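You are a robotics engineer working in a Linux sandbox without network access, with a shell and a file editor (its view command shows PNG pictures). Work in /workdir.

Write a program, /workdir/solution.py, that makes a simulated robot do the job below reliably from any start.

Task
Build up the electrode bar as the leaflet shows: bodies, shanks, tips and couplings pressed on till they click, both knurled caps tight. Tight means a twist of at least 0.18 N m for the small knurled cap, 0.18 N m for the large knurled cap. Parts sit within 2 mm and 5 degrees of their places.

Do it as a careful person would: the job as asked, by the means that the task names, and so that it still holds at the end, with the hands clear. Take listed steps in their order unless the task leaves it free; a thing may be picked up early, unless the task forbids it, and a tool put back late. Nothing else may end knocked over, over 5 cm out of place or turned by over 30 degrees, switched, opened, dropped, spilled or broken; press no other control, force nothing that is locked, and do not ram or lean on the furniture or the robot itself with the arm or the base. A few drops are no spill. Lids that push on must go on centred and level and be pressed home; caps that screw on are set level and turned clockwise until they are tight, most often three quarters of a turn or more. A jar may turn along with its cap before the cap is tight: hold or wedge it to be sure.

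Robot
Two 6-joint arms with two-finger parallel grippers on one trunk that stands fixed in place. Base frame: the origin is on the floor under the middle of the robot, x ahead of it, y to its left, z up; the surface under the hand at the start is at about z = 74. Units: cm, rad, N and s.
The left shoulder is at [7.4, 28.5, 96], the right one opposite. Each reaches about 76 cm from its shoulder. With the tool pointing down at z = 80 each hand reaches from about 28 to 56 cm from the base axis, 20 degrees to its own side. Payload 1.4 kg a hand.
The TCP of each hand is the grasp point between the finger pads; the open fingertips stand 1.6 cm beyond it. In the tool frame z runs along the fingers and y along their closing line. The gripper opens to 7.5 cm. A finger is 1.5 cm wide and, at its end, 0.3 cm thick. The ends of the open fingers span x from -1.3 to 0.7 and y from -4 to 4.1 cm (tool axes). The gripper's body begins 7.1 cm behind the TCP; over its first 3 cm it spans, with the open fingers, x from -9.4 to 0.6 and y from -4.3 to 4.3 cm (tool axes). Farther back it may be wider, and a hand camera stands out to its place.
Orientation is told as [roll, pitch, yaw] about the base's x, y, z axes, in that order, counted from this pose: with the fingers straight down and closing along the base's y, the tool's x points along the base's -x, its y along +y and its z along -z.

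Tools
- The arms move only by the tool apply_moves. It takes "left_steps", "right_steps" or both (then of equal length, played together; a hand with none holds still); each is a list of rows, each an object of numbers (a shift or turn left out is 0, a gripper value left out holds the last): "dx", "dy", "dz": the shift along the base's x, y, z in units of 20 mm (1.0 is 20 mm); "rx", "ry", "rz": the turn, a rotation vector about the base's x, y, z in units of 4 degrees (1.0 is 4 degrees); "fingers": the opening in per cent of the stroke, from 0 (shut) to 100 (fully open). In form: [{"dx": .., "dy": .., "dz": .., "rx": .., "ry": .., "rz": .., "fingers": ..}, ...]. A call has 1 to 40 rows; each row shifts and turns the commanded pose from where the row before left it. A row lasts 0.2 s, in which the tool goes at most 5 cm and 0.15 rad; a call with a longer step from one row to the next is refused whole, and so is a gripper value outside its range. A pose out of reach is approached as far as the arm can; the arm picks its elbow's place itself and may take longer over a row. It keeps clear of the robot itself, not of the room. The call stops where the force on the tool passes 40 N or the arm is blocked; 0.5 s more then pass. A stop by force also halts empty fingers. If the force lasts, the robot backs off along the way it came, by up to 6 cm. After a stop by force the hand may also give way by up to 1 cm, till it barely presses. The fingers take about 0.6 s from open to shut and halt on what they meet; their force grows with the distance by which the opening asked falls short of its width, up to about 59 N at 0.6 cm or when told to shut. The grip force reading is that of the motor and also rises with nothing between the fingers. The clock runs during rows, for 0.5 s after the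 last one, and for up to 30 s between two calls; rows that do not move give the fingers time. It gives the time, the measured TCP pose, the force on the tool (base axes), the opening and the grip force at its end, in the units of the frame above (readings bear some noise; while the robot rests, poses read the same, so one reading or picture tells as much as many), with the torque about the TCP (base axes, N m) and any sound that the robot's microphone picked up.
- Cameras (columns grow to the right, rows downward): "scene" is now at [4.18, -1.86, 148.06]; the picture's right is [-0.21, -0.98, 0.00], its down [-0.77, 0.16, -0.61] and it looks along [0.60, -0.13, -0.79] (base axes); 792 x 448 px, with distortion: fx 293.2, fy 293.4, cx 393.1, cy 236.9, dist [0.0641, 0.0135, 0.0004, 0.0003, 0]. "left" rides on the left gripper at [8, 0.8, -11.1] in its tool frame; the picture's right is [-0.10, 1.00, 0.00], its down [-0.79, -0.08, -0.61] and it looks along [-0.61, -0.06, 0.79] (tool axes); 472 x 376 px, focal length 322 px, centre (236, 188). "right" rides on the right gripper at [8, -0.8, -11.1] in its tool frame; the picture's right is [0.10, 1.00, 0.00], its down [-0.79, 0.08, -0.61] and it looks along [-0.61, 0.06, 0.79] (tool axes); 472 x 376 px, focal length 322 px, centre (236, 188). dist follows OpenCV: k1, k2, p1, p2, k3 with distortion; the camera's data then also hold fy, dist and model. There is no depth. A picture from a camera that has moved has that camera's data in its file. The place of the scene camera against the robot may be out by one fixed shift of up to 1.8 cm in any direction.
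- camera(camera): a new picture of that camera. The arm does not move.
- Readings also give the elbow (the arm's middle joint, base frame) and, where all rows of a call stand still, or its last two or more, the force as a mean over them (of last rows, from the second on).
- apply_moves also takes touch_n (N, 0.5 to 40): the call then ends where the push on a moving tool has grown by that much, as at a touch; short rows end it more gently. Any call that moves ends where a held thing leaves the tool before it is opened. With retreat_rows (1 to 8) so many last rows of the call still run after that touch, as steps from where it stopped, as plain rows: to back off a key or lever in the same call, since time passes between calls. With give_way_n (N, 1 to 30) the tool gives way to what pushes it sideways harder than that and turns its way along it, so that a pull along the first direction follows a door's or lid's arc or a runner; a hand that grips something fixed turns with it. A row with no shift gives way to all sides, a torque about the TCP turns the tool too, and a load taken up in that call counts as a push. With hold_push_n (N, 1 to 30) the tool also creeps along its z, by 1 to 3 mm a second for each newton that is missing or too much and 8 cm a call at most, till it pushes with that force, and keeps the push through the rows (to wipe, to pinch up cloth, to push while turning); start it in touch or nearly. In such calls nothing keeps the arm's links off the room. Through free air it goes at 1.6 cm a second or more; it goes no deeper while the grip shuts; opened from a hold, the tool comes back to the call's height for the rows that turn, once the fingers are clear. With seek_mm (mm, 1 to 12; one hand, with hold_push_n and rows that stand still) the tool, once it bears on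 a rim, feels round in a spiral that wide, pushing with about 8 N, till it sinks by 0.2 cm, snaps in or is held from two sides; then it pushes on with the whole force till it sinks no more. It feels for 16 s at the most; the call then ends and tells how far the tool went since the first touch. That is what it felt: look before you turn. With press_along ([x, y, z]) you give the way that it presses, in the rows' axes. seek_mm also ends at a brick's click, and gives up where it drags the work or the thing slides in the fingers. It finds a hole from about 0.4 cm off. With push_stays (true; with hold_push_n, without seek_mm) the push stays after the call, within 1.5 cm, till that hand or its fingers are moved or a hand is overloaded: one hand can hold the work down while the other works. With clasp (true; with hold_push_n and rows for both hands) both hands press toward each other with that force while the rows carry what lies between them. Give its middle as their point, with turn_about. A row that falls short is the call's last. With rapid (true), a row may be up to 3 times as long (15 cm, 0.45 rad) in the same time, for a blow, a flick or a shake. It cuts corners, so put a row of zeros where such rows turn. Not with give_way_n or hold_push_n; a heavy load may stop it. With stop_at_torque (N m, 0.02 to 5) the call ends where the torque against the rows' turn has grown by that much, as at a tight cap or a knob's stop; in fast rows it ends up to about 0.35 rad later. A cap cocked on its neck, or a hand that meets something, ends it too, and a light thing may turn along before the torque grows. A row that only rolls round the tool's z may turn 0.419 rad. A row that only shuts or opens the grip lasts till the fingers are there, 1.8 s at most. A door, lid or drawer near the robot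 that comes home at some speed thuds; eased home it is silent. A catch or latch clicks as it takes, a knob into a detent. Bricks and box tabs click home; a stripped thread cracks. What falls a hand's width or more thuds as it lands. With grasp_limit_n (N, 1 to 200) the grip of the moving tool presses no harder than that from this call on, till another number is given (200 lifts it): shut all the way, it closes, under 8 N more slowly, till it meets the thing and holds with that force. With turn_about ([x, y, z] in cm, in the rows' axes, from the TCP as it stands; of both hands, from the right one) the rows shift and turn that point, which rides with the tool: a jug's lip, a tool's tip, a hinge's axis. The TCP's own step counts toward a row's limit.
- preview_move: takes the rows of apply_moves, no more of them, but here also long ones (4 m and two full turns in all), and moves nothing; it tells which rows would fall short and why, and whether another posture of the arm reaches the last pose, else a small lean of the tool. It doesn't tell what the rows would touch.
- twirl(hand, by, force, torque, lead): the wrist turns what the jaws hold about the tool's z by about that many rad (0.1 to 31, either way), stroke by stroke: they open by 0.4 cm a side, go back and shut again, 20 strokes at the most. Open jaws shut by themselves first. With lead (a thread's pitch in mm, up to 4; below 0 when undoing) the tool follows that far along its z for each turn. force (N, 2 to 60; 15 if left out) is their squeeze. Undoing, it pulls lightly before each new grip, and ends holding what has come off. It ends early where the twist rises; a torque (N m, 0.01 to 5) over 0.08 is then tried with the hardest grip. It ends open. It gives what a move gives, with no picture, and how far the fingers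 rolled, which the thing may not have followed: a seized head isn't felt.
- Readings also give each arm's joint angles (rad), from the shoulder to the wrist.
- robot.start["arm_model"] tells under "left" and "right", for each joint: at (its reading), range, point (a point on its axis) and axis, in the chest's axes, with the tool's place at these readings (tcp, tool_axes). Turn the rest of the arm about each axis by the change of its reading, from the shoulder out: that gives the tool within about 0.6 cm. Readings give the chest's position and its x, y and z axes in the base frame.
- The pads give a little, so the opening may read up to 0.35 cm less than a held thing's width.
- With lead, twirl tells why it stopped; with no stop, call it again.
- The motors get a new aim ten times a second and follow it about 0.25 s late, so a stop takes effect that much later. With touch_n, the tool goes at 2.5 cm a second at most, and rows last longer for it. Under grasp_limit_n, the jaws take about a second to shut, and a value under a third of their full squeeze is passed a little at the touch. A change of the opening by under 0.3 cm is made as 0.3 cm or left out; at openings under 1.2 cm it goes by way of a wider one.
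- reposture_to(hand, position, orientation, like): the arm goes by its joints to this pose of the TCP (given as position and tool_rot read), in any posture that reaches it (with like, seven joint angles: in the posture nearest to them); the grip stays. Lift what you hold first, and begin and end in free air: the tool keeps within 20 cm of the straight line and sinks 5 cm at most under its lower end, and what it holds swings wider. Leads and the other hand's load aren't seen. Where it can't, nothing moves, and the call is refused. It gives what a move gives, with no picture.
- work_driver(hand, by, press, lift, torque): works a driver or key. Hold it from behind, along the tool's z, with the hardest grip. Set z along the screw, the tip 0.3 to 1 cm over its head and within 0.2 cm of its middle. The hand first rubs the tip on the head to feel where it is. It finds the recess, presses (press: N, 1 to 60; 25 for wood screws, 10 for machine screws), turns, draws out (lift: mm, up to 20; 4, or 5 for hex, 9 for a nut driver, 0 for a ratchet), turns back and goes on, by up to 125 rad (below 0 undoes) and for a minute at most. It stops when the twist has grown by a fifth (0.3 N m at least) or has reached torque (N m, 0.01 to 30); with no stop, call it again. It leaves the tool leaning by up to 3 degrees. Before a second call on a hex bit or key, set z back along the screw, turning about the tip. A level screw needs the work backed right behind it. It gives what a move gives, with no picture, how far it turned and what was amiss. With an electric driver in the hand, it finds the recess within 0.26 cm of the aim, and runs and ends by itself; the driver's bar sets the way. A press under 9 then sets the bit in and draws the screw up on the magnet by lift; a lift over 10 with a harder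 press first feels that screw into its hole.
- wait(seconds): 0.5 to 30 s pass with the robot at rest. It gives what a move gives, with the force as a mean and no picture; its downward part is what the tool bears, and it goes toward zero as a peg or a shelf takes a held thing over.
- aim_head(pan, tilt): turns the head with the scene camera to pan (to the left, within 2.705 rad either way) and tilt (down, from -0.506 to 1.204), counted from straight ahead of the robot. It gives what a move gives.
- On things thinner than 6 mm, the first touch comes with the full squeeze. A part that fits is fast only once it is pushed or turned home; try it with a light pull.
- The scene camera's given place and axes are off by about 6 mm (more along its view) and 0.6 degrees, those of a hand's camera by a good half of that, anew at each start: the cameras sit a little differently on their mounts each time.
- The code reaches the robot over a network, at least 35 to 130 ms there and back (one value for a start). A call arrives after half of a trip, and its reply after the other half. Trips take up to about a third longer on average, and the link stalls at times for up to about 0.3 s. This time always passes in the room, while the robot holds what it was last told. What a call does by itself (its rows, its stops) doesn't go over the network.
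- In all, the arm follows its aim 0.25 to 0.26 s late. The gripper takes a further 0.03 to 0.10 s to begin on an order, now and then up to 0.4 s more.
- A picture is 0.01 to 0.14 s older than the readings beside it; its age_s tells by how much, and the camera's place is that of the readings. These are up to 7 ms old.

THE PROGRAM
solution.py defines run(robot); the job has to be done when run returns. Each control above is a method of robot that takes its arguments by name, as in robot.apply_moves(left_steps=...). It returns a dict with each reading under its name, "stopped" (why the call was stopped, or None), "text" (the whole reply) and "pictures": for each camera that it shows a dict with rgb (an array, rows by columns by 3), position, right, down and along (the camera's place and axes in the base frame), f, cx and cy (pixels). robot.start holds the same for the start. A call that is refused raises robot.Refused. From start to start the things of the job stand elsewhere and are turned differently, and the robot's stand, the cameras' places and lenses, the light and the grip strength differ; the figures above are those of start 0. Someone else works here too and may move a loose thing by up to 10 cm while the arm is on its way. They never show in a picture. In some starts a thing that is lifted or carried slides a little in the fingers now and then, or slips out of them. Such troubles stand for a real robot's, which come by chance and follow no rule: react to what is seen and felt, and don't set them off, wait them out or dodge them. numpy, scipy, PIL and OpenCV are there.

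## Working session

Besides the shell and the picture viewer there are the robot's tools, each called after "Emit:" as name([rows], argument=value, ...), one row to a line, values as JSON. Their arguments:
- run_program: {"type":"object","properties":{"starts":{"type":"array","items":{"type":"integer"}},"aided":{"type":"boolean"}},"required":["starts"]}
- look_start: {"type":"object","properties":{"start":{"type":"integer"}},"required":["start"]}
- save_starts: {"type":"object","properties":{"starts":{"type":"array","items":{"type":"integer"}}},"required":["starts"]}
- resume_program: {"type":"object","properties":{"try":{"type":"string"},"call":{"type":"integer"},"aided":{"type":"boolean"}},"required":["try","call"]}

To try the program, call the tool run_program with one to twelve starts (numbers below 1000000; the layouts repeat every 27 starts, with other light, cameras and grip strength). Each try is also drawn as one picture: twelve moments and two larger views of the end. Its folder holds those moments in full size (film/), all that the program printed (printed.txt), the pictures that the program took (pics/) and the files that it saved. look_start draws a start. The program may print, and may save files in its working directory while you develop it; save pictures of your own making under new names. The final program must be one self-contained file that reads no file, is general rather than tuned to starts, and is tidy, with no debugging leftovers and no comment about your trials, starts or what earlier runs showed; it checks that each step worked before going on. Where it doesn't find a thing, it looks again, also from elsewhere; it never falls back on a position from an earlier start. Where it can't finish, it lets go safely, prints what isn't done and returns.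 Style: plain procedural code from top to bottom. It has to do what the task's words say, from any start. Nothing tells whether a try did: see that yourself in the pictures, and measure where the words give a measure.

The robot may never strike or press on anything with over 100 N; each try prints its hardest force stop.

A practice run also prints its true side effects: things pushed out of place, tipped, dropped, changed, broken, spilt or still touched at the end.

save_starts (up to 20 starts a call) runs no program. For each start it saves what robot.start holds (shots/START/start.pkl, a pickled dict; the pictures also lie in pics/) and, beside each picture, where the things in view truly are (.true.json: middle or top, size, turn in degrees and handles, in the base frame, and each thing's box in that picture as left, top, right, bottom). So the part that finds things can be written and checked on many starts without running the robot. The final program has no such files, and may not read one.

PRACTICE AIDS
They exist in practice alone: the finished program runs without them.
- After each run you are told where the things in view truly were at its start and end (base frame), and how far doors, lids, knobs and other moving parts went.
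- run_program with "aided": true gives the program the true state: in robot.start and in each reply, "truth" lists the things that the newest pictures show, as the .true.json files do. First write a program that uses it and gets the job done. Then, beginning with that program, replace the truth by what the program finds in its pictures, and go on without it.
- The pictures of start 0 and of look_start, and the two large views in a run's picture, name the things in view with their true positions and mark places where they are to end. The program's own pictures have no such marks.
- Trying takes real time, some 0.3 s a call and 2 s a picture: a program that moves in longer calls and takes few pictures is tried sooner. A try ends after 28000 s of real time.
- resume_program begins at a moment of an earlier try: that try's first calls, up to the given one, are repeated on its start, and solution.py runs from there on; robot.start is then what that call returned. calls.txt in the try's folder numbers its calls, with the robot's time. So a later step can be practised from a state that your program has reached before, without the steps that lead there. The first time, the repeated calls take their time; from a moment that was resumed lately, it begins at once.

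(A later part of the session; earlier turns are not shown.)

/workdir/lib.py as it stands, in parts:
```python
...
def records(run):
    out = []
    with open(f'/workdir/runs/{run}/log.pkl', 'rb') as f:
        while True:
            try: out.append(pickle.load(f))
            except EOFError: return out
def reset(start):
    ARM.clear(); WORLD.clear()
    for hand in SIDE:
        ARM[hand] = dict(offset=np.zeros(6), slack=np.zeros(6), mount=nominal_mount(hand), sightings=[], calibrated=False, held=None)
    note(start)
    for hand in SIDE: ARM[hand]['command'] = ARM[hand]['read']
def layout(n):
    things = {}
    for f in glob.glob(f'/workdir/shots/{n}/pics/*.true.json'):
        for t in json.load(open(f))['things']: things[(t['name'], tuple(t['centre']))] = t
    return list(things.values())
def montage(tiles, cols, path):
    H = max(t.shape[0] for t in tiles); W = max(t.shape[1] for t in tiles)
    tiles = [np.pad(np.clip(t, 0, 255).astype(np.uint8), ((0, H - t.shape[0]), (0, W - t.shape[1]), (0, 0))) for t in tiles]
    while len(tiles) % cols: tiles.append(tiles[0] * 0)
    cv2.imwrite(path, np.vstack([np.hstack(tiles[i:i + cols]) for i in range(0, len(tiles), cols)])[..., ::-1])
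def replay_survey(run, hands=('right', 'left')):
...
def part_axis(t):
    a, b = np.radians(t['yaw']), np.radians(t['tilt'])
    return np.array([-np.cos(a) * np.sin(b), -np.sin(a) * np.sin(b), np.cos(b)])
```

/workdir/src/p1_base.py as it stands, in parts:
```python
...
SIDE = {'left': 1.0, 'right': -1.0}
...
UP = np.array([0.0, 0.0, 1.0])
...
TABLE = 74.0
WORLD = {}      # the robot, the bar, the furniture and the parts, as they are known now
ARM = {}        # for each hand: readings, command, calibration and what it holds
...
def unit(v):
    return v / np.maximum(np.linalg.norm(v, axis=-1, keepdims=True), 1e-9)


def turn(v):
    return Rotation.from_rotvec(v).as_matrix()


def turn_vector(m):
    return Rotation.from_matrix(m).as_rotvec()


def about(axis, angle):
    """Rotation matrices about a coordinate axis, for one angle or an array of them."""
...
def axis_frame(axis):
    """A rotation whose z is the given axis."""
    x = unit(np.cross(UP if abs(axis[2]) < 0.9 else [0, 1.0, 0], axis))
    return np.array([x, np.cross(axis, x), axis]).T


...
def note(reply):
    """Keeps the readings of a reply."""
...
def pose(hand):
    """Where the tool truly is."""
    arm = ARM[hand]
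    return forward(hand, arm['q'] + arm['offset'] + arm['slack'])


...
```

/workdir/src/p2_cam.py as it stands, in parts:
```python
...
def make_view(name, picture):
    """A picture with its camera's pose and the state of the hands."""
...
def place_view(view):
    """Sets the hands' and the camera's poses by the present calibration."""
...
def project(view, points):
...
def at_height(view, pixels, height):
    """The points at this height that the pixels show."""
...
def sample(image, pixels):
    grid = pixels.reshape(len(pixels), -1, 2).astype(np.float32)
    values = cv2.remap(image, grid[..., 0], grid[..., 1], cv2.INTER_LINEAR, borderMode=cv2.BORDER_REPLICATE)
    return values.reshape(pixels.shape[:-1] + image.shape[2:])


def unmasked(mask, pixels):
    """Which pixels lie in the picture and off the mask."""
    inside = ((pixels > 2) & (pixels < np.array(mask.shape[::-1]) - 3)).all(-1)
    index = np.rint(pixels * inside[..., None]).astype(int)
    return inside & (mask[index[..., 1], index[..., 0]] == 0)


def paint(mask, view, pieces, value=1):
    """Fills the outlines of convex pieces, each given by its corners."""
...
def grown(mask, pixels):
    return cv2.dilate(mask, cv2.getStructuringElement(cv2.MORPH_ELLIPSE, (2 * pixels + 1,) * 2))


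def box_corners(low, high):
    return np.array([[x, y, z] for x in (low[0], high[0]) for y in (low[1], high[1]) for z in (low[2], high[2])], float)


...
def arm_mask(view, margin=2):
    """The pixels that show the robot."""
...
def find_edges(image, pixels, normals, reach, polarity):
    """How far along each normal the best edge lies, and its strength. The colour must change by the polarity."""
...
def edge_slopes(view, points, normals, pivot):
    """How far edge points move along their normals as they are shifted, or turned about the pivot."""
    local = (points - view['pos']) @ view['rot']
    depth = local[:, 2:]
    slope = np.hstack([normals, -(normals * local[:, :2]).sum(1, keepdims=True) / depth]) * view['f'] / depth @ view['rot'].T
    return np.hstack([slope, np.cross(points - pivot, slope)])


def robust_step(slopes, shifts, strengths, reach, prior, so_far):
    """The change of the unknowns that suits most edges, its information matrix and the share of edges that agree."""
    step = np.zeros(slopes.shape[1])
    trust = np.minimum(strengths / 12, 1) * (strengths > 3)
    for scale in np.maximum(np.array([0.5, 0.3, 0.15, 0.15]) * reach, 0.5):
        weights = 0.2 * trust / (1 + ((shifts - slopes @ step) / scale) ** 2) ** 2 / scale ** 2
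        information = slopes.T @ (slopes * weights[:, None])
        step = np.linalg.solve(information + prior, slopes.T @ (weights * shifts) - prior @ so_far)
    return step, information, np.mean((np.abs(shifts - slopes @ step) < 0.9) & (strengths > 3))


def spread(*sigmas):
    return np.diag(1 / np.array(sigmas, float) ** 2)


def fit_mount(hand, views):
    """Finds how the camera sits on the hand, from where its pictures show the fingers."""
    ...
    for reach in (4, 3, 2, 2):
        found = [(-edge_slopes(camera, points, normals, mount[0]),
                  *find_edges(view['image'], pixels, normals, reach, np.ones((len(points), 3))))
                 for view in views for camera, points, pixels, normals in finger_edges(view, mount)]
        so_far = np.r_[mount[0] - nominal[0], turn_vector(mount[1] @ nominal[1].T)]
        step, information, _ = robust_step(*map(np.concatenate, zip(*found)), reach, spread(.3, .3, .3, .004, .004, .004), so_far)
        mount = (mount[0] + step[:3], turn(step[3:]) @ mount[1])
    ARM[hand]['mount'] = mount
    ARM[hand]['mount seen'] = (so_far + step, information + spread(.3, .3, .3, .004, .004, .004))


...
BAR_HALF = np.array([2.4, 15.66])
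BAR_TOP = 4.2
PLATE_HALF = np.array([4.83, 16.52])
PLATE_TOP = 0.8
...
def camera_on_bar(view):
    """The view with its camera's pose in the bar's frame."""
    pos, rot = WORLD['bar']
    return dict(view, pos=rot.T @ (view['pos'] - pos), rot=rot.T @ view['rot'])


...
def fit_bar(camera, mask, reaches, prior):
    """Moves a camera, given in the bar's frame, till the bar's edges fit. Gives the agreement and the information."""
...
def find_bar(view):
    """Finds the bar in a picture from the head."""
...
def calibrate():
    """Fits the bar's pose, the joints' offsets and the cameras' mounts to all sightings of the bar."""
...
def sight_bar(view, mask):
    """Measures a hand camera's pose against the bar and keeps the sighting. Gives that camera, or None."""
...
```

View /workdir/tmp/m.png

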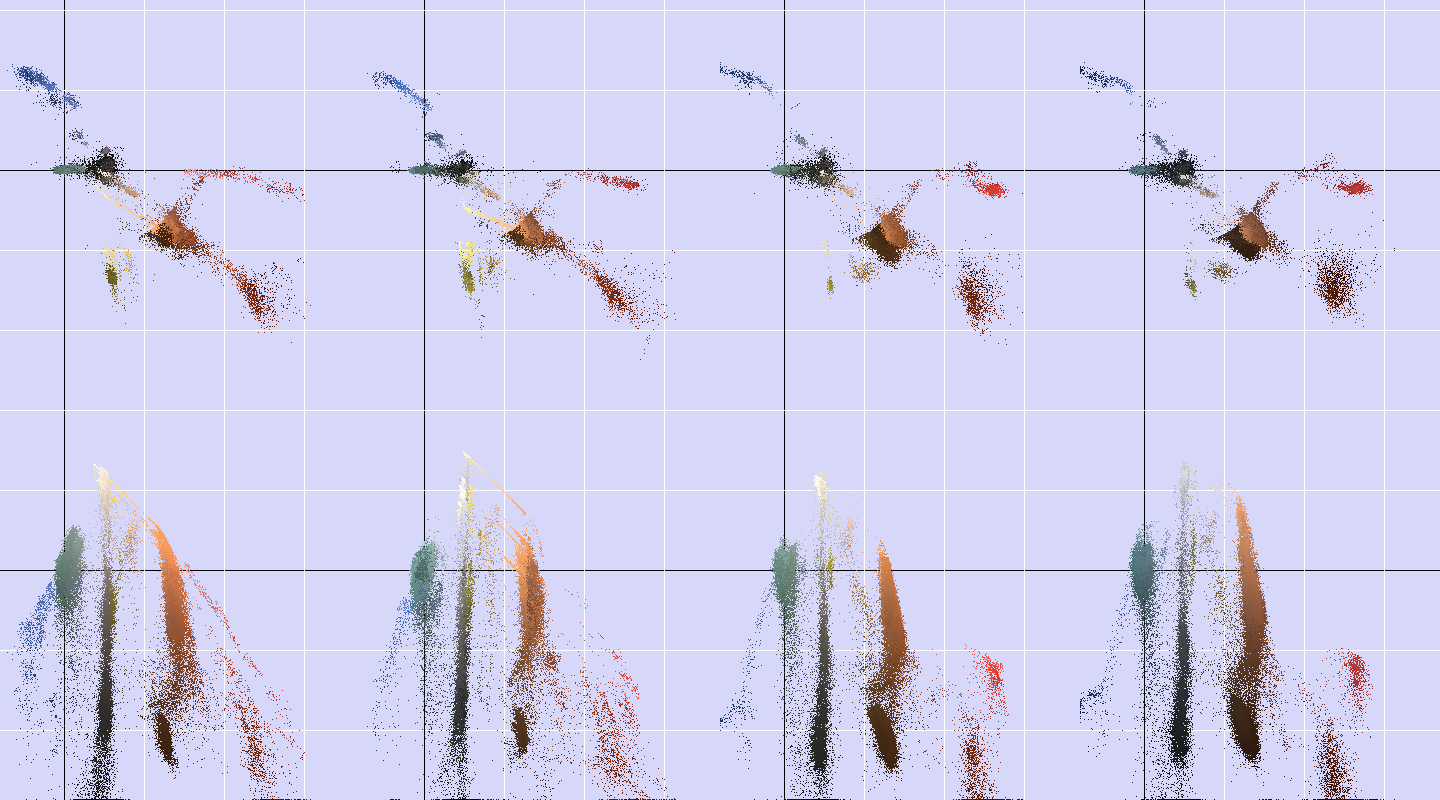

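```bash
cd /workdir && rm tmp/m.png; python3 - <<'EOF'
from lib import *
tiles=[]
for run in ('008_start1','008_start2'):
    im = cv2.imread(f'runs/{run}/pics/003_scene.png')[..., ::-1]
    tiles.append(im)
    # paper corners
    R = records(run); reset(R[0][2]); note(R[1][2]); note(R[2][2]); v = make_view('scene', R[3][2]['pictures']['scene']); find_bar(v)
    g = v['image'].min(2); m = (g > 0.75*np.percentile(g,97)).astype(np.uint8); m[arm_mask(v,4)>0]=0
    n, lab, st, cen = cv2.connectedComponentsWithStats(m)
    order = np.argsort(-st[1:,4])[:4]+1
    for i in order:
        if abs(cen[i][0]-396)<90 and st[i,4]>3000:
            hull = cv2.convexHull(np.argwhere(lab==i)[:, ::-1].astype(np.int32)); q = cv2.approxPolyDP(hull, 4, True)[:,0]
            q = q[np.argsort(q[:,1])]; top, bot = q[:2], q[-2:]; top=top[np.argsort(top[:,0])]; bot=bot[np.argsort(bot[:,0])]
            B = at_height(v, bot, TABLE); w = np.linalg.norm(B[0]-B[1])
            for h in (20,22,24,26,28):
                T = at_height(v, top, TABLE+h); print(run, q.tolist(), B.ravel(), round(w,1), h, np.linalg.norm(T[0]-T[1]).round(1), (T-B).ravel())
montage(tiles,2,'tmp/m.png')
EOF
```

```text
008_start1 [[484, 102], [341, 105], [471, 201], [350, 203]] [ 68.55   7.92  74.    65.18 -34.87  74.  ] 42.9 20 49.1 [26.66 -0.05 20.   26.54 -6.22 20.  ]
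008_start1 [[484, 102], [341, 105], [471, 201], [350, 203]] [ 68.55   7.92  74.    65.18 -34.87  74.  ] 42.9 22 47.2 [23.24 -0.38 22.   23.25 -4.71 22.  ]
008_start1 [[484, 102], [341, 105], [471, 201], [350, 203]] [ 68.55   7.92  74.    65.18 -34.87  74.  ] 42.9 24 45.4 [19.81 -0.7  24.   19.96 -3.2  24.  ]
008_start1 [[484, 102], [341, 105], [471, 201], [350, 203]] [ 68.55   7.92  74.    65.18 -34.87  74.  ] 42.9 26 43.6 [16.39 -1.03 26.   16.67 -1.7  26.  ]
008_start1 [[484, 102], [341, 105], [471, 201], [350, 203]] [ 68.55   7.92  74.    65.18 -34.87  74.  ] 42.9 28 41.7 [12.97 -1.35 28.   13.38 -0.19 28.  ]
008_start2 [[462, 70], [305, 90], [463, 178], [330, 201]] [ 67.68  11.75  74.    73.03 -30.21  74.  ] 42.3 20 47.5 [24.96  3.88 20.   25.38 -1.35 20.  ]
008_start2 [[462, 70], [305, 90], [463, 178], [330, 201]] [ 67.68  11.75  74.    73.03 -30.21  74.  ] 42.3 22 45.8 [21.64  3.26 22.   21.84 -0.2  22.  ]
008_start2 [[462, 70], [305, 90], [463, 178], [330, 201]] [ 67.68  11.75  74.    73.03 -30.21  74.  ] 42.3 24 44.0 [18.31  2.64 24.   18.3   0.95 24.  ]
008_start2 [[462, 70], [305, 90], [463, 178], [330, 201]] [ 67.68  11.75  74.    73.03 -30.21  74.  ] 42.3 26 42.2 [14.99  2.03 26.   14.76  2.1  26.  ]
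008_start2 [[462, 70], [305, 90], [463, 178], [330, 201]] [ 67.68  11.75  74.    73.03 -30.21  74.  ] 42.3 28 40.4 [11.66  1.41 28.   11.22  3.25 28.  ]
```

View /workdir/tmp/m.png

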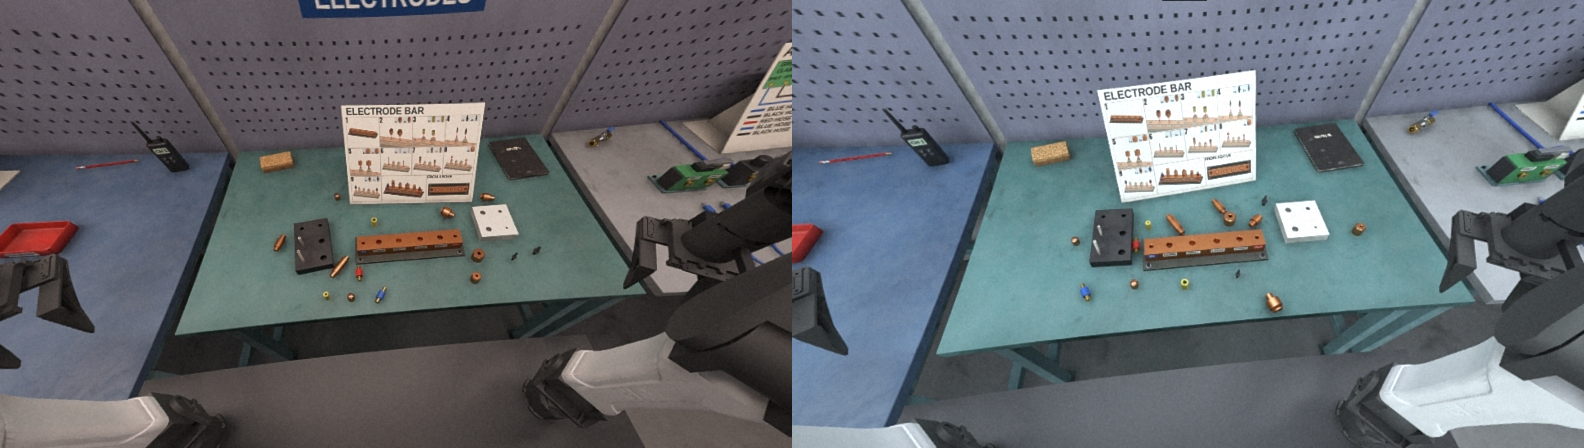

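```bash
cd /workdir && cat > src/p3_things.py <<'EOF'


# ---------------------------------------------------------------------------------------------- things

def turned_shape(colour, *pieces):
    """A turned part. Each piece is a convex run of (height, radius) from the end that goes in first."""
    angles = np.arange(20) * np.pi / 10
    ring = np.stack([np.cos(angles), np.sin(angles), 0 * angles], -1) * 1.008
    radius = max(r for piece in pieces for _, r in piece)
    length = max(z for piece in pieces for z, _ in piece)
    lying = [(about(2, yaw) @ about(1, np.pi / 2), radius) for yaw in np.radians(np.arange(0, 360, 15))]
    return dict(colour=colour, radius=radius, length=length, middle=np.array([0, 0, length / 2]), extent=length,
                pieces=[np.vstack([ring * r + z * UP for z, r in piece]) for piece in pieces],
                drums=np.array([(piece[0][0], piece[-1][0], max(r for _, r in piece)) for piece in pieces]),
                rests=[(np.eye(3), length / 2)] + lying)


def block_shape(colour, size, tilt, yaws):
    half = np.array(size) / 2
    corners = box_corners(-half, half)
    height = -(corners @ about(1, tilt).T)[:, 2].min()
    return dict(colour=colour, half=half, middle=np.zeros(3), extent=max(size), pieces=[corners],
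                rests=[(about(2, yaw) @ about(1, tilt), height) for yaw in np.radians(yaws)])


def drum(low, high, radius):
    return [(low, radius), (high, radius)]


def body(r):
    return turned_shape('copper', drum(0, 1.6, 0.79), drum(1.6, 3.6, r), drum(3.6, 4.4, r - 0.35))


def pin(r):
    return turned_shape('dark', drum(0, 1.5, r), drum(1.5, 1.8, r + 0.37), [(1.8, r), (3.6, r), (4.2, 0.4 * r)])


def cap(r):
    return turned_shape('copper', [(0, r), (2.5, r), (2.8, r - 0.25)])


def shank(length):
    return turned_shape('copper', drum(0, 1.6, 0.79), drum(1.6, length - 1.1, 1.1), drum(length - 1.1, length, 0.66))


def coupling(colour):
    return turned_shape(colour, drum(0, 1.4, 0.48), drum(1.4, 3.6, 1.0), drum(3.6, 4.8, 0.53))


TIP = turned_shape('copper', [(0, 1.0), (1.4, 1.0), (1.85, 0.84), (2.15, 0.55), (2.3, 0.3)])
SHAPES = {'leaflet': block_shape('white', (0.3, 42.4, 30), 0.52, np.arange(-30, 31, 3)),
          'white holder': block_shape('white', (11.2, 12, 2.6), 0, np.arange(0, 180, 6)),
          'black holder': block_shape('dark', (10.4, 17, 2.8), 0, np.arange(0, 180, 6)),
          'small body': body(1.3), 'large body': body(1.7),
          'small bush': turned_shape('yellow', drum(0, 2.8, 0.7)), 'large bush': turned_shape('yellow', drum(0, 2.8, 0.9)),
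          'small pin': pin(0.28), 'large pin': pin(0.48), 'small cap': cap(1.3), 'large cap': cap(1.7),
          'long tube': turned_shape('white', drum(0, 7.8, 0.35)), 'short tube': turned_shape('white', drum(0, 5.8, 0.35)),
          'long shank': shank(7.6), 'short shank': shank(5.6), 'first tip': TIP, 'second tip': TIP,
          'blue coupling': coupling('blue'), 'red coupling': coupling('red')}
FURNITURE = ('leaflet', 'white holder', 'black holder')
TUBE_FOOT, HOLDER_TOP = 0.6, 2.8

THINGS = {}     # for each thing: its shape, its pose and its state ('lost', 'loose', 'held' or 'mounted')


def middle_of(thing):
    return thing['pos'] + thing['rot'] @ thing['middle']


def placed(thing, middle, rot, sunk=0.0):
    """A copy of the thing at another pose. So much of its lower end is sunk out of sight."""
    return dict(thing, pos=middle - rot @ thing['middle'], rot=rot, sunk=sunk)


def pieces_of(thing):
    floor = [-np.inf, -np.inf, thing['sunk'] or -np.inf]
    return [thing['pos'] + np.maximum(piece, floor) @ thing['rot'].T for piece in thing['pieces']]


def bar_pieces():
    pos, rot = WORLD['bar']
    return [pos + box_corners((*-half, 0), (*half, top)) @ rot.T for half, top in ((BAR_HALF, BAR_TOP), (PLATE_HALF, PLATE_TOP))]


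def evidence(view, colour):
    """For each pixel, from -1 to 1: has it this colour? Colours are judged against the bench's."""
    if 'colours' not in view:
        log = np.log(view['image'] + 10)
        tones = np.stack([log[..., 0] - log[..., 1], log[..., 2] - log[..., 1], log[..., 1]], -1)
        grey = np.median(tones[arm_mask(view) > 0], axis=0)
        bench = (tones[..., 0] < grey[0] - 0.14) & (np.abs(tones[..., 1] - grey[1]) < 0.16) & (tones[..., 2] > 4.1)
        u, v, light = np.moveaxis(tones - (np.median(tones[bench], axis=0) if bench.sum() > 2000 else [-0.24, 0, 4.85]), -1, 0)
        size, hue = np.hypot(u, v), np.degrees(np.arctan2(v, u))

        def tint(low, high, least):
            return np.minimum(np.minimum(hue - low, high - hue) / 5, (size - least) / 0.12)

        neutral = (0.2 - np.hypot(np.maximum(u - 0.25, 0), v)) / 0.08
        brass = tint(-68, -42, 0.36)
        white = np.minimum(neutral, np.minimum((u - 0.12) / 0.06, (light + 0.12) / 0.15))
        view['colours'] = dict(
            copper=np.maximum(tint(-54, -14, 0.36), np.minimum(white, np.minimum((light - 0.4) / 0.1, 0.4))),
            yellow=tint(-90, -54, 0.36), red=np.maximum(tint(-18, 12, 0.6), brass), blue=np.maximum(tint(70, 140, 0.22), brass),
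            dark=np.minimum(neutral, np.minimum((u - 0.06) / 0.06, (-0.2 - light) / 0.15)), white=white,
            bench=np.minimum((0.14 - u) / 0.05, (0.14 - np.abs(v)) / 0.05))
    return np.clip(view['colours'][colour], -1, 1).astype(np.float32)


def clutter(view, thing):
    """The pixels where the thing can't be told from what else is known, and those where it may be hidden."""
    alike, other = arm_mask(view), np.zeros(view['image'].shape[:2], np.uint8)
    bar, plate = bar_pieces()
    paint(alike if thing['colour'] == 'copper' else other, view, [bar])
    if thing['colour'] == 'dark':
        alike |= paint(np.zeros_like(other), view, [plate]) & ~other
    for known in THINGS.values():
        if known['name'] != thing['name'] and known['state'] != 'lost':
            same = known['colour'] == thing['colour'] or known['name'] == 'leaflet'
            if same or 'tube' not in thing['name'] or known['name'] != 'black holder':
                paint(alike if same else other, view, pieces_of(known))
    return grown(alike, 2), grown(other, 1)


def outline(view, thing):
    """Points along the thing's outline in a picture, their pixels and their outward normals."""
    hulls = []
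    for piece in pieces_of(thing):
        corners = piece[cv2.convexHull(project(view, piece).astype(np.float32), returnPoints=False).ravel()]
        pixels = project(view, corners)
        sides = np.roll(pixels, -1, 0) - pixels
        hulls.append((corners, pixels, unit(sides[:, ::-1] * [1, -1]), np.r_[0, np.cumsum(np.linalg.norm(sides, axis=1))]))
    spacing = max(2.0, sum(hull[3][-1] for hull in hulls) / 200)
    found = []
    for corners, _, normals, run in hulls:
        where = np.interp(np.arange(spacing / 2, run[-1], spacing), run, np.arange(len(run)))
        side = where.astype(int)
        points = corners[side] + (where % 1)[:, None] * (np.roll(corners, -1, 0) - corners)[side]
        pixels = project(view, points)
        beyond = pixels + 1.2 * normals[side]
        free = np.all([((beyond[:, None] - hull[1]) * hull[2]).sum(2).max(1) > 0 for hull in hulls], axis=0)
        found.append((points[free], pixels[free], normals[side][free]))
    return [np.concatenate(column) for column in zip(*found)]


def refine(thing, views, prior, reaches=(0.6, 0.4, 0.25, 0.15, 0.15)):
    """Moves a copy of the thing till its outline fits. It gets the share of edges that agree, and that was in view."""
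    thing, start = dict(thing, fit=0.0, seen=0.0), thing
    sights = [(view, 20 * evidence(view, thing['colour'])[..., None].repeat(3, 2) / 3 ** 0.5, np.bitwise_or(*clutter(view, thing)))
              for view in views if in_picture(view, middle_of(thing), thing['extent'] / 2)]
    grain = max(0.08, thing['extent'] / 80)
    for reach in reaches:
        middle, found, shares = middle_of(thing), [], [0.0]
        for view, image, mask in sights:
            points, pixels, normals = outline(view, thing)
            seen = unmasked(mask, pixels)
            shares.append(seen.mean())
            if seen.sum() > 5:
                scale = max(1.0, grain * view['f'] / np.linalg.norm(middle - view['pos']))
                shifts, strengths = find_edges(image, pixels[seen], normals[seen], round(scale * reach / 0.08), -np.ones((seen.sum(), 3)))
                found.append((edge_slopes(view, points[seen], normals[seen], middle) / scale, shifts / scale, strengths))
        if not found:
            break
        so_far = np.r_[middle - middle_of(start), turn_vector(thing['rot'] @ start['rot'].T)]
        step, thing['information'], fit = robust_step(*map(np.concatenate, zip(*found)), reach / 0.08, prior, so_far)
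        thing = dict(placed(thing, middle + step[:3], turn(step[3:]) @ thing['rot'], thing['sunk']), fit=fit, seen=max(shares))
    return thing


def in_picture(view, point, radius=0.0):
    depth = (point - view['pos']) @ view['rot'][:, 2]
    return depth > 5 and (np.abs(project(view, point) - view['centre']) < view['centre'] + radius * view['f'] / depth).all()


def resting_prior(thing, across=2.0, height=0.1):
    """How freely a thing on the bench may differ from its guessed pose."""
    upright = thing['rot'][2, 2] > 0.8
    return spread(across, across, height, *(2 * [0.01 if upright else height / 3]), 0.3)


def weighed(view, thing):
    """The evidence for the thing, without what else is known."""
    alike, other = clutter(view, thing)
    image = evidence(view, thing['colour'])
    return np.where(other > 0, np.maximum(image, 0), image) * (alike == 0)


def seeds(view, image, thing, height):
    """The places on the bench where patches of the picture could be the thing."""
    patches = cv2.morphologyEx((image > 0.45).astype(np.uint8), cv2.MORPH_CLOSE, np.ones((3, 3), np.uint8))
    count, labels, stats, _ = cv2.connectedComponentsWithStats(patches)
    depth = cv2.blur(patches.astype(np.float32), (2 * int(thing['extent']) + 3,) * 2)
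    for label in np.flatnonzero(stats[:, 4] > 12)[1:]:
        rows, columns = np.nonzero(labels == label)
        weights = depth[rows, columns] ** 4
        place = at_height(view, np.array([columns @ weights, rows @ weights]) / weights.sum(), height)
        area = stats[label, 4] * (np.linalg.norm(place - view['pos']) / view['f']) ** 2
        if 0.03 < area / thing['extent'] ** 2 < 8 and 20 < place[0] < 95 and -80 < place[1] < 60:
            yield place


def best_rest(thing, seed, views, images):
    """The resting pose near a seed in which the thing covers most evidence, with that area."""
    cell = max(0.2, thing['extent'] / 40)
    shift, half = 16, int(0.8 * thing['extent'] / cell) + 6
    grid = np.stack(np.meshgrid(*[np.arange(-half - shift, half + shift + 1) * cell] * 2, [0.0]), -1)[:, :, 0] + seed
    maps = []
    for view, image in zip(views, images):
        if in_picture(view, seed):
            pixels = project(view, grid)
            maps.append((view, sample(image, pixels) * unmasked(np.zeros(image.shape), pixels)))
    maps = sorted(maps, key=lambda pair: -np.abs(pair[1][half:-half, half:-half]).sum())[:3]
    rests = [(rot, TABLE + height, 0.0) for rot, height in thing['rests']]
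    if 'tube' in thing['name']:
        rests[0] = (np.eye(3), rests[0][1] + TUBE_FOOT, HOLDER_TOP - TUBE_FOOT)
    best = (-np.inf, thing)
    for rot, height, sunk in rests:
        guess, score = placed(thing, np.r_[seed[:2], height], rot, sunk), 0
        for view, flat in maps:
            stencil, down = np.zeros((2 * half + 1,) * 2, np.float32), view['pos'][2] - seed[2]
            for piece in pieces_of(guess):
                cast = view['pos'] + (piece - view['pos']) * down / np.maximum(view['pos'][2] - piece[:, 2:], 1) - seed
                cv2.fillConvexPoly(stencil, cv2.convexHull(np.rint(8 * (cast[:, :2] / cell + half)).astype(np.int32)), 1, shift=3)
            cover = cv2.dilate(cv2.matchTemplate(flat, stencil, cv2.TM_CCORR), np.ones((3, 3)))
            score = score + cv2.blur(cover, (3, 3)) * cell ** 2 * down / np.linalg.norm(view['pos'] - seed) / len(maps)
        row, column = np.unravel_index(np.argmax(score), score.shape)
        if score[row, column] > best[0]:
            best = (score[row, column], dict(guess, pos=guess['pos'] + cell * np.array([column - shift, row - shift, 0])))
    return best


def settle(thing, views, height=0.1):
    """Refines a thing at rest. A lying part is tried both ways round."""
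    found = refine(thing, views, resting_prior(thing, height=height))
    if 'drums' in thing and len(thing['drums']) > 1 and abs(thing['rot'][2, 2]) < 0.5:
        back = placed(found, middle_of(found), found['rot'] @ about(0, np.pi))
        back = refine(back, views, resting_prior(thing, height=height), (0.3, 0.15, 0.15))
        if back['fit'] > found['fit']:
            found = back
    return found


def search(names, views):
    """Looks for lost things in these pictures, the plainest first."""
    for colour in dict.fromkeys(THINGS[name]['colour'] for name in names):
        tried = {}
        while lost := [THINGS[name] for name in names if THINGS[name]['state'] == 'lost' and THINGS[name]['colour'] == colour]:
            options = []
            for thing in lost:
                images = [weighed(view, thing) for view in views] if thing is lost[0] or 'half' in thing else images
                height = TABLE + thing['rests'][0][1] + (1.7 if 'tube' in thing['name'] else 0)
                places = []
                for place in (place for pair in zip(views, images) for place in seeds(*pair, thing, height)):
                    if all(np.linalg.norm(place - other) > 1.8 for other in places):
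                        places.append(place)
                        key = (thing['name'], *np.round(place, 1))
                        if key not in tried:
                            tried[key] = best_rest(thing, place, views, images)
                        options.append(key)
            for key in sorted(options, key=lambda key: -tried[key][0]):
                score, guess = tried[key]
                found = settle(guess, views, 0.25) if score > 0.02 * guess['extent'] ** 2 else dict(fit=0)
                if found['fit'] > 0.5 and found['seen'] > 0.4:
                    THINGS[found['name']] = dict(found, state='loose')
                    tried = {key: value for key, value in tried.items() if np.linalg.norm(key[1:] - middle_of(found)) > 7}
                    break
                tried[key] = (0, guess)
            else:
                break
EOF
cat >> lib.py <<'EOF'
def fresh_things():
    THINGS.clear()
    for name, shape in SHAPES.items(): THINGS[name] = dict(shape, name=name, state='lost', pos=np.zeros(3), rot=np.eye(3), sunk=0.0)
def short_name(n):
    w = n.split()
    return 'tip' if w[-1] == 'tip' else w[0] + ' ' + w[-1]
def drawn(view, things=None, k=1):
    im = cv2.resize(np.clip(view.get('raw', view['image']), 0, 255).astype(np.uint8), None, fx=k, fy=k, interpolation=cv2.INTER_CUBIC)
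    for t in things if things is not None else THINGS.values():
        if t['state'] == 'lost' or not in_picture(view, middle_of(t), 5): continue
        px = (outline(view, t)[1] + .5) * k - .5
        for p in px: cv2.circle(im, (int(round(p[0])), int(round(p[1]))), 0, (255, 0, 255), 1)
    return im if view['name'] == 'scene' else np.ascontiguousarray(im[::-1, ::-1])
def compare(truth):
    for t in THINGS.values():
        c = [u for u in truth if short_name(u['name']) == short_name(t['name'])]
        if t['state'] == 'lost': print(f"{t['name']:14s} LOST", [u['centre'] for u in c]); continue
        m = middle_of(t); u = min(c, key=lambda u: np.linalg.norm(u['centre'] - m)) if c else None
        print(f"{t['name']:14s} {m} fit {t['fit']:.2f} seen {t['seen']:.2f} axis {t['rot'][:,2]}", '' if u is None else f"err {m - u['centre']} dir {t['rot'][:,2] @ part_axis(u):.2f}")
EOF
cat > tmp/t5.py <<'EOF'
import sys,time; sys.path.insert(0,'/workdir')
from lib import *
n = int(sys.argv[1])
views = replay_survey(f'008_start{n}', ('right','left') if n == 1 else ('right',)); fresh_things()
scene = views[0]; cam = camera_on_bar(scene); print(fit_bar(cam, arm_mask(scene), (6,4,3,2,2), spread(1.2,1.2,1.2,.01,.01,.01))[0])
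bp, br = WORLD['bar']; print(bp + br @ cam['pos'] - scene['pos']); scene['pos'], scene['rot'] = bp + br @ cam['pos'], br @ cam['rot']
t0 = time.time()
search(FURNITURE, [scene]); print(time.time() - t0)
hv = [v for v in views[1:] if n == 1 or v['name'] == 'right']
for f in FURNITURE:
    if THINGS[f]['state'] != 'lost': print(f, middle_of(THINGS[f]), THINGS[f]['fit']); THINGS[f] = settle(THINGS[f], hv)
search([k for k in SHAPES if k not in FURNITURE], hv); print(time.time() - t0)
compare(layout(n))
montage([drawn(scene)[60:436,160:632]] + [drawn(v) for v in hv[::2]], 3, 'tmp/m.png')
EOF
rm tmp/m.png; python3 tmp/t5.py 1
```

```text
0.9356617647058824
[ 0.25  0.16 -1.63]
0.46217799186706543
leaflet [ 73.18 -12.21  87.35] 0.69
white holder [ 55.74 -37.97  75.32] 0.5774647887323944
black holder [49.75 19.48 75.47] 0.9204545454545454
21.316798448562622
leaflet        [ 73.53 -12.11  87.47] fit 0.96 seen 0.28 axis [ 0.5  -0.01  0.87] 
white holder   [ 55.43 -37.6   75.34] fit 0.44 seen 0.63 axis [-0. -0.  1.] 
black holder   [49.87 19.73 75.44] fit 0.63 seen 0.47 axis [0. 0. 1.] err [-0.63  1.63  0.04] dir 1.00
small body     LOST []
large body     LOST [[58.9, -25.3, 75.7]]
small bush     LOST [[33.6, 13.2, 75.4]]
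large bush     [57.58  1.01 75.43] fit 0.53 seen 1.00 axis [-0.  0.  1.] err [0.08 1.91 0.03] dir 1.00
small pin      [ 44.09 -47.16  76.02] fit 0.51 seen 1.00 axis [-0.  0.  1.] err [ 3.29 -6.06 -0.08] dir 1.00
large pin      [ 95.41 -70.38  74.88] fit 0.60 seen 0.45 axis [ 1.    0.03 -0.01] err [ 53.11 -22.28  -1.22] dir -0.01
small cap      [ 36.29 -27.55  75.34] fit 0.52 seen 1.00 axis [-0.  0.  1.] err [ 0.99  0.75 -0.06] dir 1.00
large cap      LOST [[42.3, -30.9, 75.4]]
long tube      LOST [[44.2, 20.0, 78.5]]
short tube     LOST [[50.1, 20.9, 77.5]]
long shank     [42.03 11.49 75.01] fit 0.78 seen 0.94 axis [ 0.82 -0.57  0.03] err [-0.47  1.39 -0.09] dir -1.00
short shank    [51.2  30.24 74.97] fit 0.80 seen 1.00 axis [-0.96  0.27  0.01] err [-1.2   1.84 -0.13] dir 1.00
first tip      [84.09 40.68 75.  ] fit 0.67 seen 0.44 axis [-0.42  0.91  0.  ] err [14.09 29.28 -0.1 ] dir 0.00
second tip     LOST [[70.0, 11.4, 75.1], [32.8, 6.7, 75.1]]
blue coupling  [32.6  -0.52 75.33] fit 0.51 seen 1.00 axis [-0.86  0.51  0.  ] err [-0.1   0.78  0.33] dir 1.00
red coupling   [39.52  5.71 74.91] fit 0.77 seen 1.00 axis [1.   0.08 0.03] err [-0.28  1.21 -0.09] dir 1.00
```

```bash
cd /workdir && cat dev.py | head -40; cat kfit.py | head -70; python3 -c "
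import pickle
L=pickle.load(open('runs/006_start0/log.pkl','rb')); print(type(L), len(L)); print([ (x[0] if isinstance(x,tuple) else type(x)) for x in L[:6]])"
```

```text
import numpy as np, pickle, time
from kin import *
np.set_printoptions(precision=2,suppress=True,linewidth=170)
class Dev:
    def __init__(s,robot):
        s.robot=robot; s.r=robot.start; s.log=[]
        s.cmd={h:list(s.pose(h)) for h in SIDE}
    def pose(s,h): return np.array(s.r[h+'_position']),rmat(s.r[h+'_tool_rot'])
    def sync(s,h): s.cmd[h]=list(s.pose(h))
    def rows(s,h,p,R,n=None,f=None,v=3.5,w=0.13):
        p0,Ra=s.cmd[h]; d=np.array(p,float)-p0; rv=rvec(R@Ra.T)
        n=n or int(max(np.linalg.norm(d)/v,np.linalg.norm(rv)/w))+1
        r=dict(zip(['dx','dy','dz','rx','ry','rz'],[float(x) for x in list(d/n/2)+list(np.degrees(rv)/n/4)]))
        if f is not None: r['fingers']=f
        s.cmd[h]=[np.array(p,float),R]
        return [dict(r) for _ in range(n)]
    def call(s,name,quiet=False,**k):
        s.r=r=getattr(s.robot,name)(**k)
        ex=[l for l in r['text'].split('\n') if not l.startswith(('time','left_','right_','chest','head','left joints','right joints'))]
        if ex or r['stopped']: print('   !!',r['stopped'],ex)
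        return r
    def show(s,h,tag=''):
        r=s.r; p,R=s.pose(h)
        print(f"{r['time']:.1f}",tag,h,p,'err',p-s.cmd[h][0],np.degrees(rvec(R@s.cmd[h][1].T)),'F',r[h+'_force'],'M',r[h+'_moment'],'gap',r[h+'_finger_gap'],r[h+'_grasp_force'],flush=True)
    def go(s,h,p,R=None,f=None,n=None,tag='',v=3.5,**k):
        if R is None: R=s.cmd[h][1]
        r=s.call('apply_moves',**{h+'_steps':s.rows(h,p,R,n,f,v)},**k); s.show(h,tag)
        if r['stopped'] or 'out of reach' in r['text']: s.sync(h)
        return r
    def pic(s,h,tag=''):
        c=s.robot.camera(camera=h); s.log.append(dict(r=s.r,cam=h,pic=c['pictures'][h],truth=c.get('truth'),tag=tag,cmd={a:list(b) for a,b in s.cmd.items()})); return c
    def save(s): pickle.dump(s.log,open('log.pkl','wb'))
    def jgo(s,h,p,R,f=None,tag=''):
        q0=ik(h,*s.cmd[h])[0]; q1,sl=ik(h,np.array(p,float),R)
        assert ok(h,p,R,0.02,0.1),(h,p,np.round(q1,2),sl)
        for n in range(1,80):
            P=[fk(h,q0+(q1-q0)*t/n) for t in range(n+1)]
            if all(np.linalg.norm(a[0]-b[0])<4 and np.linalg.norm(rvec(a[1]@b[1].T))<.14 for a,b in zip(P,P[1:])): break
        rows=sum((s.rows(h,*x,n=1,f=f) for x in P[1:]),[])
        for i in range(0,len(rows),40): r=s.call('apply_moves',**{h+'_steps':rows[i:i+40]})
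import pickle,sys
from vis import *
from scipy.optimize import least_squares
np.set_printoptions(precision=2,suppress=True,linewidth=170)
G,D=pickle.load(open('tmp/barfit.pkl','rb'))
def grav(h,q):
    p,R,P,A=fk(h,q,True)
    M=[((P[1]+P[2])/2,1.5,1),((P[2]+P[3])/2,1.0,2),((P[3]+P[4])/2,.45,3),(P[4]+R[:,2]*2,.4,4),(P[4]+R@[.5,0,8],.8,5)]
    return np.array([sum(np.cross(c-P[j],[0,0,-9.81*m/100])@A[j] for c,m,k in M if k>=j) for j in range(6)])
def apply(h,q,dq,p,R):
    _,_,P,A=fk(h,q,True)
    for j in range(5,-1,-1):
        Q=rot(A[j]*dq[j]); p=P[j]+Q@(p-P[j]); R=Q@R
    return p,R
for model in ('off','sag','sag+dir'):
 for run in ('0','27','54'):
  DD=[d for d in D if d[0]==run and d[7]>.8]
  Q=[joints(d[2],d[1]) for d in DD]; T=[grav(d[1],q) for d,q in zip(DD,Q)]
  idx={id(d):i for i,d in enumerate(D)}
  Dr=[np.sign(joints(d[2],d[1])-joints(D[idx[id(d)]-1][2],d[1])) for d in DD]
  def res(x,raw=False):
    out=[]
    for d,q,t,dr in zip(DD,Q,T,Dr):
        y=x[5:].reshape(2,-1)[int(d[1]=='left')]
        dq=y[:6]+(y[12:18]*t if 'sag' in model else 0)+(y[18:24]*dr if 'dir' in model else 0)
        p,R=apply(d[1],q,dq,d[3]+d[4]@y[6:9],d[4]@rot(y[9:12]))
        B=Rz(x[3]); pm=x[:3]+B@d[5]*x[4]; Rm=B@d[6]
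        e=np.r_[pm-p,rvec(Rm@R.T)]; e[:3]+=np.cross(e[3:],R[:,2]*14)
        out.append(e*[1,1,1,57.3,57.3,57.3])
    if raw: return np.array(out)
    Y=x[5:].reshape(2,-1)
    return np.r_[(np.array(out)/[.1,.1,.1,.3,.3,.3]).ravel(),(Y/np.r_[[.03]*6,[.3]*3,[.005]*3,[.03]*6,[.02]*6]).ravel()]
  x=np.r_[47.9,-11,74,0,1,np.zeros(48)]
  if model=='off': print('raw',res(x,True).mean(0),res(x,True).std(0))
  x=least_squares(res,x,loss='soft_l1').x
  print(model,run,x[:4],round(x[4],4),'rms',res(x,True).std(0))
  for y in x[5:].reshape(2,-1): print('    off',np.degrees(y[:6]),'cam',y[6:9],np.degrees(y[9:12]),'sag',np.degrees(y[12:18]),'dir',np.degrees(y[18:]))
print(np.mean(T,0),np.std(T,0))
<class 'list'> 45
[<class 'dict'>, <class 'dict'>, <class 'dict'>, <class 'dict'>, <class 'dict'>, <class 'dict'>]
```

```bash
cd /workdir && cat >> lib.py <<'EOF'
def replay006(n, skip=1):
    L = pickle.load(open(f'/workdir/runs/006_start{n}/log.pkl', 'rb')); S = pickle.load(open(f'/workdir/shots/{n}/start.pkl', 'rb'))
    reset(S); views = []
    WORLD['bar'] = (np.array([46.8, -12, 74.]), about(2, -0.03))
    for d in L:
        note(d['r'])
        v = make_view(d['cam'], d['pic']); v['raw'] = d['pic']['rgb']; views.append(v)
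    views = [v for v in views if v['name'] != 'scene']
    for h in SIDE: fit_mount(h, [v for v in views if v['name'] == h][::3])
    for v in views[::skip]:
        place_view(v); c = sight_bar(v, arm_mask(v, 6)); v['cam'] = c; calibrate()
        if len(ARM[v['name']]['sightings']) >= 4: ARM[v['name']]['calibrated'] = True
    for v in views: place_view(v)
    return views
def true_thing(t):
    name = short_name(t['name']); name = 'first tip' if name == 'tip' else name
    if 'holder' in name: return None
    ax = part_axis(t) * (-1 if name == 'long shank' else 1)
    return placed(dict(SHAPES[name], name=name, state='loose'), np.array(t['centre']), axis_frame(ax), 2.2 if 'tube' in name else 0.0)
EOF
cat > tmp/t6.py <<'EOF'
import sys,time; sys.path.insert(0,'/workdir')
from lib import *
for n in (0, 27, 54):
    views = replay006(n); fresh_things()
    print(n, WORLD['bar'][0], np.degrees(turn_vector(WORLD['bar'][1]))[2])
    for h in SIDE: print('  ', h, len(ARM[h]['sightings']), np.degrees(ARM[h]['offset']), ARM[h]['mount'][0])
    for t in layout(0):
        if not any(k in t['name'] for k in ('shank', 'body', 'cap', 'red')) or 'holder' in t['name']: continue
        th = true_thing(t); out = []
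        for h in SIDE:
            vs = [v for v in views if v['name'] == h and in_picture(v, middle_of(th))][:8]
            if not vs: continue
            f = refine(th, vs, resting_prior(th, height=.3), (1.2, 1, .6, .4, .25, .15, .15)); out.append(f"{h} {middle_of(f) - t['centre']} {f['fit']:.2f}")
        print('    ', th['name'], t['centre'], *out)
EOF
python3 tmp/t6.py
```

```text
0 [ 47.02 -12.14  73.73] -2.134434554098726
   left 22 [ 2.44  0.2   0.01 -0.83  2.53 -0.16] [  8.46   0.78 -10.95]
   right 22 [-2.01  0.38  0.43  3.53  0.14  3.07] [  8.29  -0.39 -11.29]
     long shank [52.4, -0.3, 75.9] left [-0.03 -0.01 -0.07] 0.08 right [-0.08 -0.18 -0.04] 0.03
     short shank [33.1, -7.4, 75.1] left [-0.8  -0.54 -0.14] 0.63 right [-0.83 -0.58 -0.06] 0.58
     small body [48.9, -31.8, 75.3] left [-0.76 -0.91 -0.01] 0.31 right [ 0.04 -0.48  0.01] 0.08
     small cap [58.8, -25.6, 75.4] left [-0.89 -0.13  0.05] 0.11 right [-0.81  0.34  0.01] 0.04
     large body [34.1, -19.4, 75.7] left [-1.3  -0.48  0.05] 0.60 right [-0.87 -0.22 -0.12] 0.19
     large cap [36.6, -29.0, 75.4] left [-1.67 -0.82 -0.06] 0.65 right [-1.01 -0.28 -0.  ] 0.07
     red coupling [57.6, -17.3, 75.0] left [-1.05 -1.5  -0.21] 0.63 right [-0.14 -1.67 -0.17] 0.20
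27 [ 47.   -12.07  73.82] -2.029885057575476
   left 22 [ 2.3   0.15 -0.06 -0.62  2.34 -0.51] [  8.12   0.51 -10.97]
   right 22 [-1.97  0.26  0.38  3.74  0.12  3.41] [  8.11  -0.9  -10.96]
     long shank [52.4, -0.3, 75.9] left [0.03 0.06 0.01] 0.07 right [-0.04 -0.14 -0.  ] 0.03
     short shank [33.1, -7.4, 75.1] left [-0.88 -0.5  -0.1 ] 0.51 right [-0.89 -0.52  0.  ] 0.57
     small body [48.9, -31.8, 75.3] left [-0.68 -0.51 -0.08] 0.32 right [-0.06 -0.32 -0.08] 0.09
     small cap [58.8, -25.6, 75.4] left [-1.12 -0.96 -0.06] 0.19 right [-1.3  -0.88 -0.05] 0.12
     large body [34.1, -19.4, 75.7] left [-1.36 -0.85 -0.17] 0.54 right [-0.84 -0.09  0.01] 0.16
     large cap [36.6, -29.0, 75.4] left [-1.56 -0.67 -0.02] 0.40 right [-0.9  -0.2   0.02] 0.04
     red coupling [57.6, -17.3, 75.0] left [-0.1  -1.72 -0.05] 0.26 right [ 0.05 -1.71 -0.14] 0.26
54 [ 46.94 -12.1   73.77] -2.0329578585410575
   left 22 [ 2.43  0.15  0.1  -0.83  2.3   0.  ] [  7.79   0.57 -11.02]
   right 22 [-1.96  0.46  0.32  3.63  0.11  3.16] [  8.19  -0.89 -10.45]
     long shank [52.4, -0.3, 75.9] left [-0.01 -0.02 -0.02] 0.07 right [-0.03 -0.17 -0.03] 0.03
     short shank [33.1, -7.4, 75.1] left [-0.97 -0.5  -0.06] 0.56 right [-0.87 -0.56 -0.03] 0.64
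     small body [48.9, -31.8, 75.3] left [-0.76 -0.54 -0.08] 0.23 right [ 0.11 -0.36  0.03] 0.09
     small cap [58.8, -25.6, 75.4] left [-1.58 -1.29 -0.1 ] 0.46 right [-1.44 -1.42 -0.14] 0.44
     large body [34.1, -19.4, 75.7] left [-1.46 -0.7  -0.08] 0.59 right [-0.79 -0.13 -0.15] 0.14
     large cap [36.6, -29.0, 75.4] left [-1.69 -0.7   0.06] 0.47 right [-1.13 -0.26 -0.03] 0.07
     red coupling [57.6, -17.3, 75.0] left [-0.56 -1.6  -0.09] 0.34 right [ 0.5  -1.63  0.02] 0.14
```

```bash
cd /workdir && cat > tmp/t7.py <<'EOF'
import sys,time; sys.path.insert(0,'/workdir')
from lib import *
D = {}
for n in (0, 27, 54):
    views = replay006(n); fresh_things()
    D[n] = dict(sight={h: ARM[h]['sightings'] for h in SIDE}, mount={h: ARM[h]['mount seen'] for h in SIDE})
    bp, br = np.array([47.6, -10.4, 74]), np.eye(3); WORLD['bar'] = (bp, br)
    vs = [dict(v, pos=bp + v['cam']['pos'], rot=v['cam']['rot']) for v in views if v['cam'] is not None]
    A = []; B = []
    for t in layout(0):
        if not any(k in t['name'] for k in ('shank', 'body', 'cap', 'red', 'bush', 'tip')) or 'holder' in t['name']: continue
        th = true_thing(t)
        own = [v for v in vs if in_picture(v, middle_of(th))][::2]
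        if len(own) < 2: continue
        f = refine(th, own, resting_prior(th, height=.3), (1, .6, .4, .25, .15, .15))
        if n == 0: print('    ', th['name'], t['centre'], len(own), middle_of(f) - t['centre'], round(f['fit'], 2))
        if f['fit'] > .55: A.append(middle_of(f) - bp); B.append(t['centre'])
    A = np.array(A); B = np.array(B); a = A - A.mean(0); b = B - B.mean(0)
    yaw = np.arctan2((a[:,0]*b[:,1] - a[:,1]*b[:,0]).sum(), (a[:,:2]*b[:,:2]).sum()); t0 = B.mean(0) - about(2, yaw) @ A.mean(0)
    print(n, len(A), 'bar', t0, np.degrees(yaw), 'scale', np.sqrt((b[:,:2]**2).sum()/(a[:,:2]**2).sum()), 'res', (A @ about(2,yaw).T + t0 - B).std(0))
pickle.dump(D, open('tmp/sight006.pkl','wb'))
EOF
python3 tmp/t7.py
```

```text
     small bush [61.5, -5.6, 75.4] 22 [-0.34  0.62  0.02] 0.64
     large bush [32.2, -34.3, 75.4] 2 [-0.4   0.27 -0.12] 0.73
     long shank [52.4, -0.3, 75.9] 22 [-0.04 -0.11  0.04] 0.02
     first tip [61.6, -12.0, 75.1] 22 [-0.23  0.54  0.07] 0.4
     short shank [33.1, -7.4, 75.1] 8 [-0.44  0.7   0.14] 0.71
     first tip [34.0, 2.7, 75.1] 8 [-0.5   0.65  0.24] 0.63
     small body [48.9, -31.8, 75.3] 11 [-0.06  0.1   0.  ] 0.13
     small cap [58.8, -25.6, 75.4] 20 [-0.13  0.55 -0.08] 0.6
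     large body [34.1, -19.4, 75.7] 6 [-0.45  0.61  0.04] 0.56
     large cap [36.6, -29.0, 75.4] 4 [-0.4   0.43  0.12] 0.71
     red coupling [57.6, -17.3, 75.0] 22 [-0.3   0.54 -0.12] 0.66
0 8 bar [ 47.99 -10.96  73.97] -0.15161703604911175 scale 0.9920082994004223 res [0.1  0.13 0.12]
27 4 bar [ 47.94 -10.96  74.01] -0.03939227362832006 scale 0.9928652504886878 res [0.1  0.09 0.12]
54 6 bar [ 48.07 -10.95  73.92] -0.11747869081858353 scale 0.9888761224887268 res [0.07 0.23 0.1 ]
```

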